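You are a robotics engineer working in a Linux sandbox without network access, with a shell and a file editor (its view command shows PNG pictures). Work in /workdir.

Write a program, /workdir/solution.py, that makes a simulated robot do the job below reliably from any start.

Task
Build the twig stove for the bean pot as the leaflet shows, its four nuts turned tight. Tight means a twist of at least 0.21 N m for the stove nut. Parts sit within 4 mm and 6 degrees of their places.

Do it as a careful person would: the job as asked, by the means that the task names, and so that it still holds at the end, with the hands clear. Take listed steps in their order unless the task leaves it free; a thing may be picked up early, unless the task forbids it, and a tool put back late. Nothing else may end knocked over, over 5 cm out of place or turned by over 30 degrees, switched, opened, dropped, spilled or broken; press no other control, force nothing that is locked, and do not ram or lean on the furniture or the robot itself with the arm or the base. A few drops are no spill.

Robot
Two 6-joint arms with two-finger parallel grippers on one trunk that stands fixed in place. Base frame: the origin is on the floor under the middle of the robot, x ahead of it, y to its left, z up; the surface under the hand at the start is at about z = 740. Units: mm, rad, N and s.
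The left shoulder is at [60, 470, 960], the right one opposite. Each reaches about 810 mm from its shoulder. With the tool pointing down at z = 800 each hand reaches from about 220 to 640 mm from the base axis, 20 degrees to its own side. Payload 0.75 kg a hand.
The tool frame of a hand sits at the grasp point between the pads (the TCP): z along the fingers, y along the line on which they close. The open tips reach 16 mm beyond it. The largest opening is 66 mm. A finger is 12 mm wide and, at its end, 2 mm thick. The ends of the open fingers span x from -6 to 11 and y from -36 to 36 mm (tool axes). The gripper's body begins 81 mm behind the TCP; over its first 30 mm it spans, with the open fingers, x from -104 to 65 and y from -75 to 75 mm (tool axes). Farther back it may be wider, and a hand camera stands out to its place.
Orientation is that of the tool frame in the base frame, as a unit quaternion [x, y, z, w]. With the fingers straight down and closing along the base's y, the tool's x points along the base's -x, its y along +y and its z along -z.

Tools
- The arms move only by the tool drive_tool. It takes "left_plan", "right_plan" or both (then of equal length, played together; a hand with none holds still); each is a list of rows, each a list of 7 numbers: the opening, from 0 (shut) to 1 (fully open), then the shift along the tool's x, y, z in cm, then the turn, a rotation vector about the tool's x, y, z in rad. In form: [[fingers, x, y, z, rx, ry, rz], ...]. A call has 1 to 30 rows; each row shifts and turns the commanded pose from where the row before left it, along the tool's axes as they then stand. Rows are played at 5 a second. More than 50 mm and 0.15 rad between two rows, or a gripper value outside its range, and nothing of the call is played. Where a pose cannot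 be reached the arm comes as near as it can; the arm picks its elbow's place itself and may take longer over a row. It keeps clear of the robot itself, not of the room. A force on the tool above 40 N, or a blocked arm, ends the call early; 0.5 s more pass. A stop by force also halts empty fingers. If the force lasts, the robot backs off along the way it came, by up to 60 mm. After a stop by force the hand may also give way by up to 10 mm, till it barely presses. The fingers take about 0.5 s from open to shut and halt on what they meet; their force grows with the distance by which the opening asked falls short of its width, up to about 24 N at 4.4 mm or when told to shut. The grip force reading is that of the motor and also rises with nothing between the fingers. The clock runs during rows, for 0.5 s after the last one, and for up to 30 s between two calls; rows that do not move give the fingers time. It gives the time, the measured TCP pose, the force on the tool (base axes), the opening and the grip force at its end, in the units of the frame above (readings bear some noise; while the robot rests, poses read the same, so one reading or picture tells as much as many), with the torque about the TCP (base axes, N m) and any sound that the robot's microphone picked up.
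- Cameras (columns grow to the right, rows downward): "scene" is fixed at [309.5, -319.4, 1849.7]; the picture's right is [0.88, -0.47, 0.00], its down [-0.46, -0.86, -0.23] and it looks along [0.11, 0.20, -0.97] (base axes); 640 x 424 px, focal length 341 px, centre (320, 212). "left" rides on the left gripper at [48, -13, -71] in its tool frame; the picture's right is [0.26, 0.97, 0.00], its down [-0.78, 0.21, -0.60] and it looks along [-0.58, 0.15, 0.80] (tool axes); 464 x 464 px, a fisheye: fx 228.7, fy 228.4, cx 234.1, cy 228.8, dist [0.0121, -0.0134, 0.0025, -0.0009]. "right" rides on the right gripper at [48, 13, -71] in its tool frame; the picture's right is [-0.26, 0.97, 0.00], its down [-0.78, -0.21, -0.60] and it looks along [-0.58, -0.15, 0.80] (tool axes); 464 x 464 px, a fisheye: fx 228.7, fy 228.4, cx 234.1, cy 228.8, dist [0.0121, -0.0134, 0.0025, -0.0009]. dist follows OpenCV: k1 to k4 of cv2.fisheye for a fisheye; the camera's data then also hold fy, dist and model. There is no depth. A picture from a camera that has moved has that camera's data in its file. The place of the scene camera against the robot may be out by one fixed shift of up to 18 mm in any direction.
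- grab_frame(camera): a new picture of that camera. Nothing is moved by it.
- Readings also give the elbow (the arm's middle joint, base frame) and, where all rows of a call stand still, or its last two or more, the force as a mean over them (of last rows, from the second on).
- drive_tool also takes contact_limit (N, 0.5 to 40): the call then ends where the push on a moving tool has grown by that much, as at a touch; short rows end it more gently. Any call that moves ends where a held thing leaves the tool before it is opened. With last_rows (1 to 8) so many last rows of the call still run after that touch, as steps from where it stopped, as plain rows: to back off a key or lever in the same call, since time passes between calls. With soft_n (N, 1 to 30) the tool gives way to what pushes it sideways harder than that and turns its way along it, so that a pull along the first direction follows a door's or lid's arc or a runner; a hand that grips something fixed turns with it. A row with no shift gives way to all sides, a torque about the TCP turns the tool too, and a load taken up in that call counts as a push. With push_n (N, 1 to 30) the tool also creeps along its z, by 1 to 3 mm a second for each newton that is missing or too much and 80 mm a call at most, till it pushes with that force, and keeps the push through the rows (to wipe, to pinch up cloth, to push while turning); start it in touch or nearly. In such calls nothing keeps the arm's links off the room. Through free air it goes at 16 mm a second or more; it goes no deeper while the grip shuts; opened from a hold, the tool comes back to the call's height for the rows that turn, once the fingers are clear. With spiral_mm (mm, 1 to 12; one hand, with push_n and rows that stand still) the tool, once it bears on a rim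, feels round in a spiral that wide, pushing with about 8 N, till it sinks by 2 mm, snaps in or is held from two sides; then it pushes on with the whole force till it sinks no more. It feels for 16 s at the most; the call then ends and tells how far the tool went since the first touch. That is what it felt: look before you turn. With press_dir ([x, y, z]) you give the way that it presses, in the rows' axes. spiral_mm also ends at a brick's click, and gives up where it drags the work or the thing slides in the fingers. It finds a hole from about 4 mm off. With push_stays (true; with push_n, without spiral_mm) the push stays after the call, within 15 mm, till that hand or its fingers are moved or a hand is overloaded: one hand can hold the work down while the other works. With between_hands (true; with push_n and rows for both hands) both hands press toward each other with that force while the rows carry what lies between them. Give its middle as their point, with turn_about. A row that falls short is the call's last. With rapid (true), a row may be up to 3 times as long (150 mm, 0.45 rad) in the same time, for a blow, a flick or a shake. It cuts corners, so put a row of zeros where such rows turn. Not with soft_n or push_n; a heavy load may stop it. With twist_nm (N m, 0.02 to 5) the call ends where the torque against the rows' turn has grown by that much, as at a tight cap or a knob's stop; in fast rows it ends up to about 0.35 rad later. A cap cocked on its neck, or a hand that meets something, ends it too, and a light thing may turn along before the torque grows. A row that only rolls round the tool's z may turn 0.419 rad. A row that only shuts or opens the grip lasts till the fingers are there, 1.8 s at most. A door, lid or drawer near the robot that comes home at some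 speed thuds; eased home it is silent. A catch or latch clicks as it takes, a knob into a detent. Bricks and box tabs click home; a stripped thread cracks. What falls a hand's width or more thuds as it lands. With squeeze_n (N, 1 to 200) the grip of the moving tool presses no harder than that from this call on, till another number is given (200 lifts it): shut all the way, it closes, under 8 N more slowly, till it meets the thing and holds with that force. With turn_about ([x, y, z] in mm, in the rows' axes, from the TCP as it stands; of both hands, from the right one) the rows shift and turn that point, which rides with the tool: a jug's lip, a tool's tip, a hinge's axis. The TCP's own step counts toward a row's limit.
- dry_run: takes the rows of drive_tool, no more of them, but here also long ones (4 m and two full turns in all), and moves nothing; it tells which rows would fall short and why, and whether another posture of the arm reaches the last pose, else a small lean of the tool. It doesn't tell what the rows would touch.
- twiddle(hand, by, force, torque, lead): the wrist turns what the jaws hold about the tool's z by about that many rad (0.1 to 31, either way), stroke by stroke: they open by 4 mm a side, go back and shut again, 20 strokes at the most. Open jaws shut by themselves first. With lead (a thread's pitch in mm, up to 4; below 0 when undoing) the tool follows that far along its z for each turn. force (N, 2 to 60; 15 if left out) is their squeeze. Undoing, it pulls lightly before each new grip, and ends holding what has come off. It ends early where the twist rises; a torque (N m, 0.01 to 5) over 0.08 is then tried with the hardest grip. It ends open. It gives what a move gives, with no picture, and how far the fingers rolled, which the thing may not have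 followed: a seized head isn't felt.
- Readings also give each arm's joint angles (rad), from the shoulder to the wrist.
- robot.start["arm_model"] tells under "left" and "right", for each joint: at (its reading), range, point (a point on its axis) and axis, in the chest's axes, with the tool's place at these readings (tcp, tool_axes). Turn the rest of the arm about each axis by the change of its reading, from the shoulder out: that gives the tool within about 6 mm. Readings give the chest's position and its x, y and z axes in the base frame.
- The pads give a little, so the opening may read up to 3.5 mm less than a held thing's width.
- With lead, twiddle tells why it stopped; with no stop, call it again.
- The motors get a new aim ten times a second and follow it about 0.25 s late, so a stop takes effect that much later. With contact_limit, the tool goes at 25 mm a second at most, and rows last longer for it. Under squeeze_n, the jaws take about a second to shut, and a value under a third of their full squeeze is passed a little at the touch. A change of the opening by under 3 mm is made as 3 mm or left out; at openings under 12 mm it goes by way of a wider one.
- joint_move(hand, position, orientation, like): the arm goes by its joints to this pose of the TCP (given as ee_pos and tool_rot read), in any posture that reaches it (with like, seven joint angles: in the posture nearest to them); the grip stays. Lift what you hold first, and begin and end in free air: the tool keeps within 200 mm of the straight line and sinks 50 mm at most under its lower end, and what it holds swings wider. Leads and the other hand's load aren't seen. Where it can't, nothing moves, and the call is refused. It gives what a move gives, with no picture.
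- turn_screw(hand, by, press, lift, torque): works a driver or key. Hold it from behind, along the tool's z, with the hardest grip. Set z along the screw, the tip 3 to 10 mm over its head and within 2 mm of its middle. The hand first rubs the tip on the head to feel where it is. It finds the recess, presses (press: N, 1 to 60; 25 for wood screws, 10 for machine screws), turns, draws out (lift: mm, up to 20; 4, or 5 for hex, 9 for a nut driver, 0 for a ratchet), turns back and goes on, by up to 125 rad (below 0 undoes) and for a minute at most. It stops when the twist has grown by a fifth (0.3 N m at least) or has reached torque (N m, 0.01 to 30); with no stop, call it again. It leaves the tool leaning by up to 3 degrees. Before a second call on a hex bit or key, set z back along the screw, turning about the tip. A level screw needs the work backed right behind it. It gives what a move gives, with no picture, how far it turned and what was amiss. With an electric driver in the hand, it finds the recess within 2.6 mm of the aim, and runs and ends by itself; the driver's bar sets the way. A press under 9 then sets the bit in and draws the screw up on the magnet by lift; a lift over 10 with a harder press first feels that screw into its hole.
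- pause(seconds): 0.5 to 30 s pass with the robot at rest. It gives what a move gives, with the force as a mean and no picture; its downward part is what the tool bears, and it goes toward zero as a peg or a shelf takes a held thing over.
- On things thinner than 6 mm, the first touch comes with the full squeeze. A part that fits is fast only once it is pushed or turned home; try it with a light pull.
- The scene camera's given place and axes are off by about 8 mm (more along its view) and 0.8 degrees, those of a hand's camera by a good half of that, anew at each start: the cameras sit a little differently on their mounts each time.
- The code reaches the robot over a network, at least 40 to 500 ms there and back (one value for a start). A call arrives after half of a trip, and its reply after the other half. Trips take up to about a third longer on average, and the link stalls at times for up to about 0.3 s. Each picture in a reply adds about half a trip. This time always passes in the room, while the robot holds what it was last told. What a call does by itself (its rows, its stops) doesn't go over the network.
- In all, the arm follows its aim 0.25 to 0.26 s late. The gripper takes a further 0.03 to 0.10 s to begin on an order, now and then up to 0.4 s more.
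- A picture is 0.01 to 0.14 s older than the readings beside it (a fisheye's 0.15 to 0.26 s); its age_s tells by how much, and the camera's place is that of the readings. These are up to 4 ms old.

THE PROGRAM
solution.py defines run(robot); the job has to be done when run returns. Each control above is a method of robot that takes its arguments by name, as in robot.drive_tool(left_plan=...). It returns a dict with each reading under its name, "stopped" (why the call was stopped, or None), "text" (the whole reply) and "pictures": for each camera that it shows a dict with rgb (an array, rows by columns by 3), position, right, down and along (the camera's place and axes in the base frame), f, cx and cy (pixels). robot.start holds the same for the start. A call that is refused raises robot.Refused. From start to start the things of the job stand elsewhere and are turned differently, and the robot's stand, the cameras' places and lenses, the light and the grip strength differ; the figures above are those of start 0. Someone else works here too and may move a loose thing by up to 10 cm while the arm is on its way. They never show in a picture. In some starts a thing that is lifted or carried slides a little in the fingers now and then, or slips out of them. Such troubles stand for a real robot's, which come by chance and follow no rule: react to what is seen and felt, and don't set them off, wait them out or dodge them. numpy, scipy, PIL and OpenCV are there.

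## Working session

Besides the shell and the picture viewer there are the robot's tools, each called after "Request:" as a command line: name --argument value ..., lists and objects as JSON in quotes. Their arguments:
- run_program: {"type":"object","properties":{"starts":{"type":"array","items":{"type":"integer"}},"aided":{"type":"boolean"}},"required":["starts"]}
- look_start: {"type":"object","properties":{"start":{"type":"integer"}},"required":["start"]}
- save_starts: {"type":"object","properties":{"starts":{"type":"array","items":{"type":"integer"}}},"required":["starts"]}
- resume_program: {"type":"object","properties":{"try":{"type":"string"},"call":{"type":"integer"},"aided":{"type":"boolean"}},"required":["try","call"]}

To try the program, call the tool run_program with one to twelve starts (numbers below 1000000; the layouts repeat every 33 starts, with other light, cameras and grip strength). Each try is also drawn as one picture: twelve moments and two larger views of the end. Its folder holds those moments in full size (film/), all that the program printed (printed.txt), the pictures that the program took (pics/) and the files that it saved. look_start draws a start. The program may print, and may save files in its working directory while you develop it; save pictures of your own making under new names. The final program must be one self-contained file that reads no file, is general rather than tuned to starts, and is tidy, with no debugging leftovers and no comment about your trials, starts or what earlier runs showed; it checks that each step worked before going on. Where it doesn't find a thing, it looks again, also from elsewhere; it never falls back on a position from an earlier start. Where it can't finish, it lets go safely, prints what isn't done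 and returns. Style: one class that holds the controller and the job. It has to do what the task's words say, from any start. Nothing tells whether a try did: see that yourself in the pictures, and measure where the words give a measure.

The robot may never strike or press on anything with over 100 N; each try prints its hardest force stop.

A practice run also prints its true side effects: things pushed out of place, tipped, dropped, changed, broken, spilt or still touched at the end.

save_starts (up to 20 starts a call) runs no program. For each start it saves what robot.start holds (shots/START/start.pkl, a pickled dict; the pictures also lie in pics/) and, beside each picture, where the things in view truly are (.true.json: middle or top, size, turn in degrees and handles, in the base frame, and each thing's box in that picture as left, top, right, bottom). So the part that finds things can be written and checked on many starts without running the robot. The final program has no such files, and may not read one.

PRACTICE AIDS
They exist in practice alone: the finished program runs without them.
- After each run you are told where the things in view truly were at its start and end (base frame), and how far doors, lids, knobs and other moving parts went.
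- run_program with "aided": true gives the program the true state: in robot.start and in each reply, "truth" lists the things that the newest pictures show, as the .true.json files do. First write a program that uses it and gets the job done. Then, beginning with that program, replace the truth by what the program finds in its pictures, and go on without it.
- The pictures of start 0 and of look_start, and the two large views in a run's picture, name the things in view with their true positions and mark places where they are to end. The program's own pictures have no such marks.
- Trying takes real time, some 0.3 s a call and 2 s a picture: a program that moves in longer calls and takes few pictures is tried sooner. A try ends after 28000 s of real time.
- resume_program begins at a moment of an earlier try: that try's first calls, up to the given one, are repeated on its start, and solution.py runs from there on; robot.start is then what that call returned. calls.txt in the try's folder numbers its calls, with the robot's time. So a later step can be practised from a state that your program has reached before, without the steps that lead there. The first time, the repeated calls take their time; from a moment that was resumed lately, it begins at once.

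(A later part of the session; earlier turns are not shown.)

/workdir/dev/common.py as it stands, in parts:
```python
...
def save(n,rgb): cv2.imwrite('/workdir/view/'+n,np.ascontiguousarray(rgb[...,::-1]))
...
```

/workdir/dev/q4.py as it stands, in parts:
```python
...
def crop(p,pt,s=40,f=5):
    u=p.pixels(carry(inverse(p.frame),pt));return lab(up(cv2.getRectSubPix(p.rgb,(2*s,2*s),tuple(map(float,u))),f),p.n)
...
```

Request:
run_program --starts '[230,231,232]'

```text
start 230: the program ran to its end; ended at 1793 s after 860 calls; force stops 0; side effects: none; picture: runs/076_start230/film.png
truly, at the start (base frame, mm): stove base middle [416.0, -6.0, 821.0], turned -92.0 degrees; ash pan middle [480.0, 157.0, 763.0], turned -92.0 degrees; fire grate middle [355.0, 161.0, 766.0], turned -92.0 degrees; fire brick middle [455.0, -138.0, 795.0], turned -2.0 degrees; fire brick middle [453.0, -186.0, 795.0], turned -2.0 degrees; fire brick middle [451.0, -234.0, 795.0], turned -2.0 degrees; stove wall middle [441.0, -400.0, 801.0], turned -2.0 degrees; stove wall middle [442.0, -360.0, 801.0], turned -2.0 degrees; stove wall middle [443.0, -320.0, 801.0], turned -2.0 degrees; stove front middle [445.0, -280.0, 801.0], turned -2.0 degrees; stove top middle [450.0, 321.0, 771.0], turned -92.0 degrees; pot rest middle [257.0, -437.0, 762.0], turned 121.0 degrees; pot rest middle [250.0, -140.0, 774.0], turned 143.0 degrees; pot rest middle [318.0, -161.0, 774.0], turned -70.0 degrees; pot rest middle [315.0, -361.0, 774.0], turned 138.0 degrees; twig bar middle [230.0, -233.0, 770.0], turned -81.0 degrees
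truly, at the end (base frame, mm): stove base middle [416.0, -6.0, 821.0], turned -92.0 degrees; ash pan middle [439.0, -5.0, 783.0], turned -2.0 degrees; fire grate middle [439.0, -4.0, 801.0], turned -93.0 degrees; fire brick middle [498.0, -10.0, 815.0], turned 88.0 degrees; fire brick middle [437.0, -66.0, 815.0], turned -1.0 degrees; stove wall middle [437.0, -81.0, 821.0], turned 178.0 degrees; stove wall middle [441.0, 68.0, 821.0], turned -2.0 degrees; stove front middle [364.0, -5.0, 821.0], turned 88.0 degrees; stove top middle [439.0, -8.0, 881.0], turned -2.0 degrees; pot rest middle [378.0, -7.0, 884.0], turned -25.0 degrees; pot rest middle [441.0, 52.0, 884.0], turned 124.0 degrees; pot rest middle [500.0, -9.0, 884.0], turned 162.0 degrees; pot rest middle [437.0, -69.0, 884.0], turned 8.0 degrees; twig bar middle [327.0, -3.0, 790.0], turned 88.0 degrees; stove nut middle [367.0, 71.0, 882.0], turned -62.0 degrees; stove nut middle [362.0, -79.0, 882.0], turned 158.0 degrees
A nut is tight at 0.32 N m.
A nut is tight at 0.44 N m.
A nut is tight at 0.30 N m.
A nut is tight at 0.31 N m.
The stove is built.

start 231: the program ran to its end; ended at 1797 s after 971 calls; force stops 0; side effects: none; picture: runs/076_start231/film.png
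truly, at the start (base frame, mm): stove base middle [469.0, -58.0, 821.0], turned -90.0 degrees; ash pan middle [527.0, 107.0, 763.0], turned -90.0 degrees; fire grate middle [402.0, 107.0, 766.0], turned -90.0 degrees; fire brick middle [512.0, -188.0, 795.0], turned 0.0 degrees; fire brick middle [512.0, -236.0, 795.0], turned 0.0 degrees; fire brick middle [512.0, -284.0, 795.0], turned 0.0 degrees; stove wall middle [507.0, -451.0, 801.0], turned 0.0 degrees; stove wall middle [507.0, -411.0, 801.0], turned 0.0 degrees; stove wall middle [507.0, -371.0, 801.0], turned 0.0 degrees; stove front middle [507.0, -331.0, 801.0], turned 0.0 degrees; stove top middle [492.0, 270.0, 771.0], turned -90.0 degrees; pot rest middle [308.0, -140.0, 774.0], turned -18.0 degrees; pot rest middle [397.0, -416.0, 774.0], turned 148.0 degrees; pot rest middle [273.0, -126.0, 774.0], turned 99.0 degrees; pot rest middle [405.0, -288.0, 774.0], turned 136.0 degrees; twig bar middle [545.0, -511.0, 758.0], turned -151.0 degrees
truly, at the end (base frame, mm): stove base middle [424.0, -42.0, 821.0], turned -90.0 degrees; ash pan middle [449.0, -44.0, 783.0], turned -90.0 degrees; fire grate middle [448.0, -43.0, 801.0], turned -90.0 degrees; fire brick middle [505.0, -43.0, 815.0], turned -90.0 degrees; fire brick middle [447.0, -100.0, 815.0], turned 179.0 degrees; stove wall middle [446.0, -117.0, 821.0], turned 179.0 degrees; stove front middle [372.0, -41.0, 821.0], turned -90.0 degrees; stove top middle [447.0, -41.0, 881.0], turned -91.0 degrees; pot rest middle [447.0, -102.0, 884.0], turned 161.0 degrees; pot rest middle [386.0, -41.0, 884.0], turned -70.0 degrees; pot rest middle [448.0, 20.0, 884.0], turned 93.0 degrees; pot rest middle [508.0, -41.0, 884.0], turned -84.0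 degrees; twig bar middle [334.0, -42.0, 790.0], turned -90.0 degrees; stove nut middle [373.0, 34.0, 882.0], turned -11.0 degrees; stove nut middle [523.0, 33.0, 882.0], turned -104.0 degrees; stove nut middle [371.0, -116.0, 882.0], turned 126.0 degrees
A nut is tight at 0.41 N m.
A nut is tight at 0.39 N m.
A nut is tight at 0.47 N m.
A nut is tight at 0.39 N m.
The stove is built.

start 232: the program ran to its end; ended at 2848 s after 1246 calls; force stops 0; side effects: none; picture: runs/076_start232/film.png
truly, at the start (base frame, mm): stove base middle [469.0, -8.0, 821.0], turned -90.0 degrees; ash pan middle [527.0, 157.0, 763.0], turned -90.0 degrees; fire grate middle [402.0, 157.0, 766.0], turned -90.0 degrees; fire brick middle [512.0, -138.0, 795.0], turned 0.0 degrees; fire brick middle [512.0, -186.0, 795.0], turned 0.0 degrees; fire brick middle [512.0, -234.0, 795.0], turned 0.0 degrees; stove wall middle [507.0, -401.0, 801.0], turned 0.0 degrees; stove wall middle [507.0, -361.0, 801.0], turned 0.0 degrees; stove wall middle [507.0, -321.0, 801.0], turned 0.0 degrees; stove front middle [507.0, -281.0, 801.0], turned 0.0 degrees; stove top middle [492.0, 320.0, 771.0], turned -90.0 degrees; pot rest middle [260.0, 81.0, 762.0], turned -30.0 degrees; pot rest middle [291.0, -196.0, 774.0], turned -132.0 degrees; pot rest middle [414.0, -273.0, 774.0], turned -104.0 degrees; pot rest middle [413.0, -333.0, 774.0], turned 106.0 degrees; twig bar middle [273.0, -108.0, 758.0], turned 4.0 degrees
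truly, at the end (base frame, mm): stove base middle [413.0, 6.0, 821.0], turned -89.0 degrees; ash pan middle [437.0, 6.0, 783.0], turned 1.0 degrees; fire grate middle [437.0, 6.0, 801.0], turned 91.0 degrees; fire brick middle [495.0, 6.0, 815.0], turned 91.0 degrees; fire brick middle [438.0, -52.0, 815.0], turned 1.0 degrees; stove wall middle [437.0, -68.0, 821.0], turned -179.0 degrees; stove wall middle [436.0, 82.0, 821.0], turned 1.0 degrees; stove front middle [361.0, 5.0, 821.0], turned 91.0 degrees; stove top middle [438.0, 5.0, 881.0], turned 1.0 degrees; pot rest middle [437.0, 66.0, 884.0], turned -171.0 degrees; pot rest middle [377.0, 4.0, 884.0], turned 58.0 degrees; pot rest middle [498.0, 6.0, 884.0], turned 45.0 degrees; pot rest middle [439.0, -55.0, 884.0], turned 141.0 degrees; twig bar middle [323.0, 5.0, 790.0], turned 91.0 degrees; stove nut middle [361.0, 80.0, 882.0], turned -55.0 degrees; stove nut middle [363.0, -70.0, 882.0], turned -51.0 degrees
Setback: the hand has met something
Setback: the stove wall has slid in the fingers
Setback: the stove wall has slid in the fingers
Setback: the stove wall has slid in the fingers
Setback: the stove wall has slid in the fingers
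Setback: stopped in row 6 (left hand): the held thing left the tool; the commanded pose is now the measured one
A nut is tight at 0.45 N m.
A nut is tight at 0.45 N m.
A nut is tight at 0.49 N m.
A nut is tight at 0.38 N m.
Setback: the twig bar is not where it was
Setback: the twig bar is not where it was
The stove is built.
```

```bash
cd /workdir; cmp solution.py runs/076_start232/solution.py && echo same; grep -n "open(\|pickle\|#DEV\|truth" solution.py | head; python - <<'E'
from PIL import Image
rs=['074_start223','075_start224','075_start225','075_start226','075_start227','075_start228','076_start230','076_start231','076_start232']
im=Image.new('RGB',(3*620,3*400))
for i,r in enumerate(rs):
    f=Image.open(f'runs/{r}/film.png');im.paste(f.crop((10,600,630,1000)),(i%3*620,i//3*400))
im.save('view/ends.png')
E
cat runs/074_start223/printed.txt
```

```text
same
Setback: stopped in row 6 (right hand): the arm was blocked; the commanded pose is now the measured one
A nut is tight at 0.49 N m.
A nut is tight at 0.51 N m.
A nut is tight at 0.54 N m.
A nut is tight at 0.50 N m.
The stove is built.
```

View /workdir/view/ends.png

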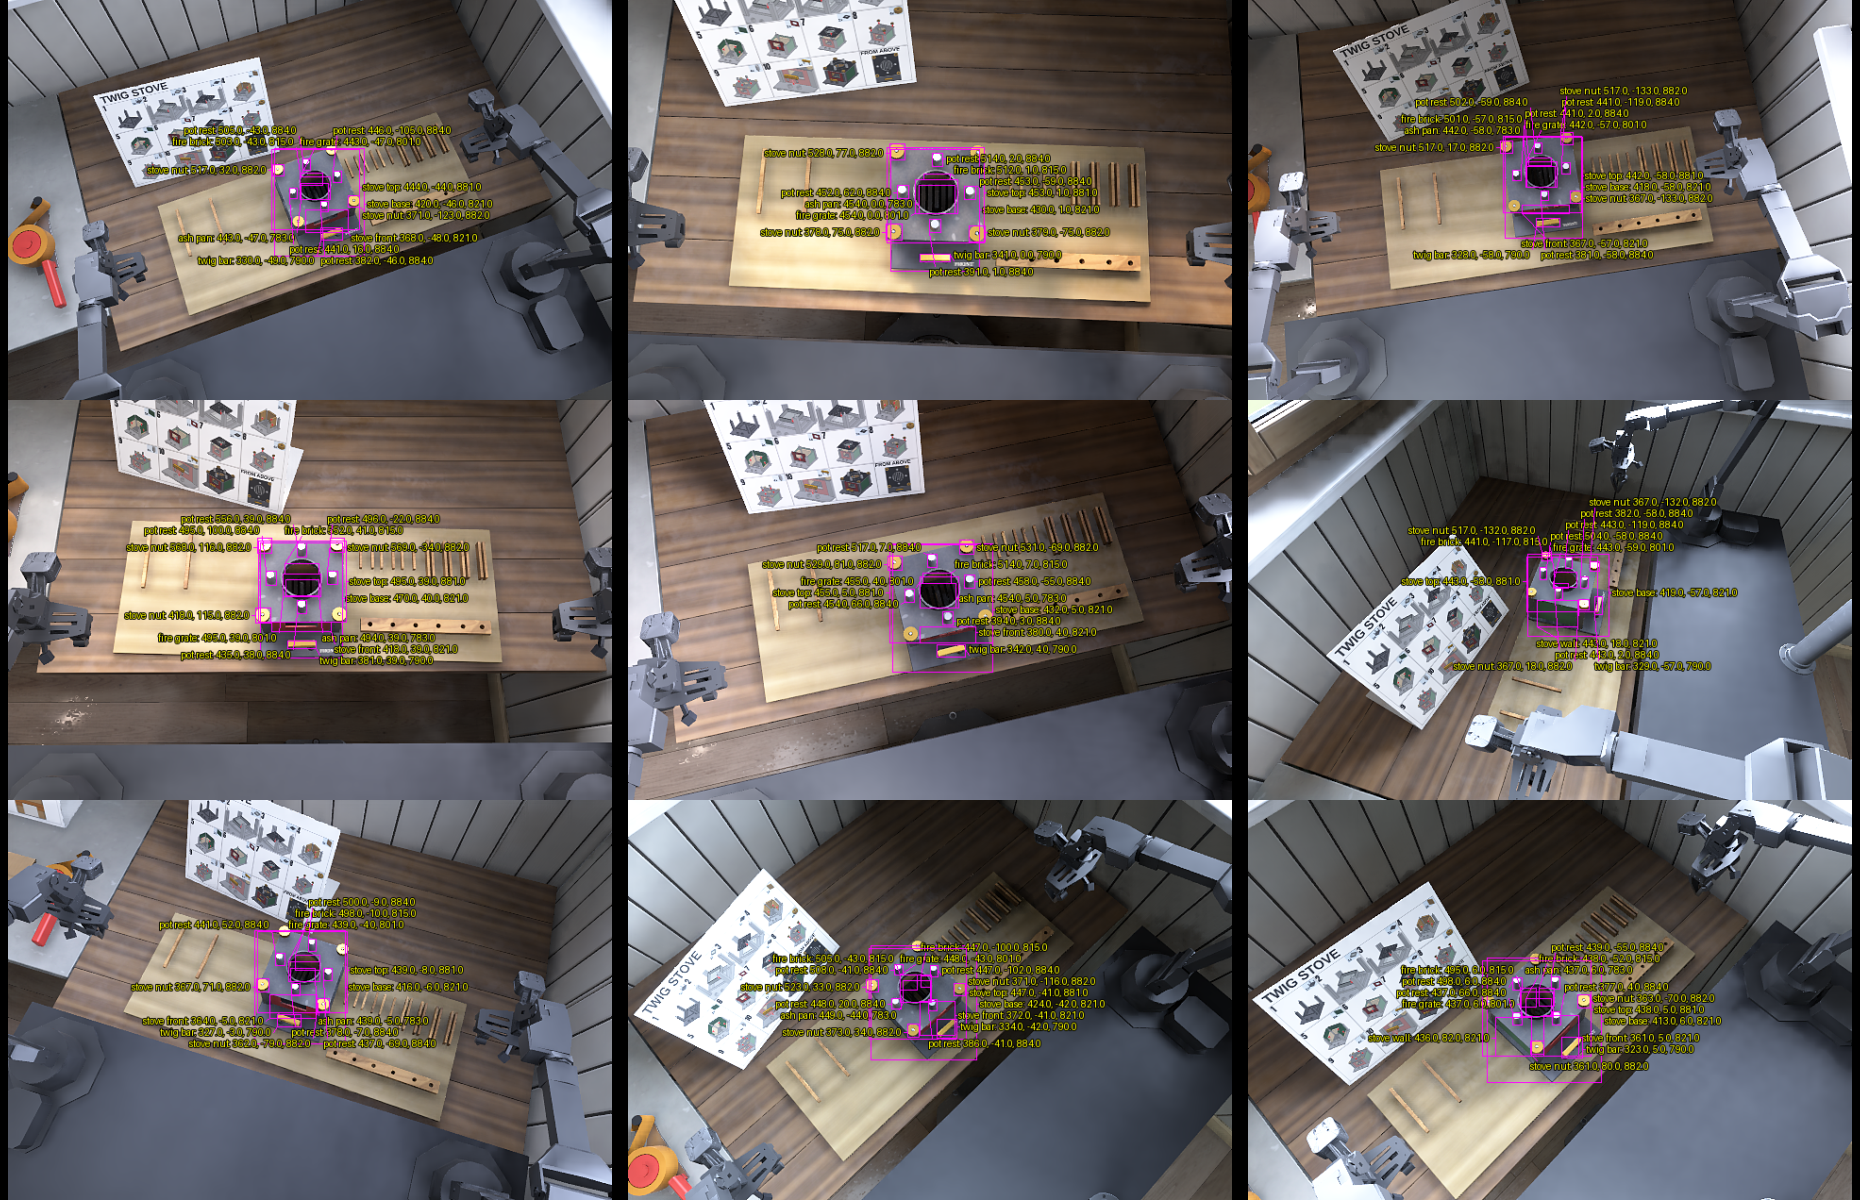

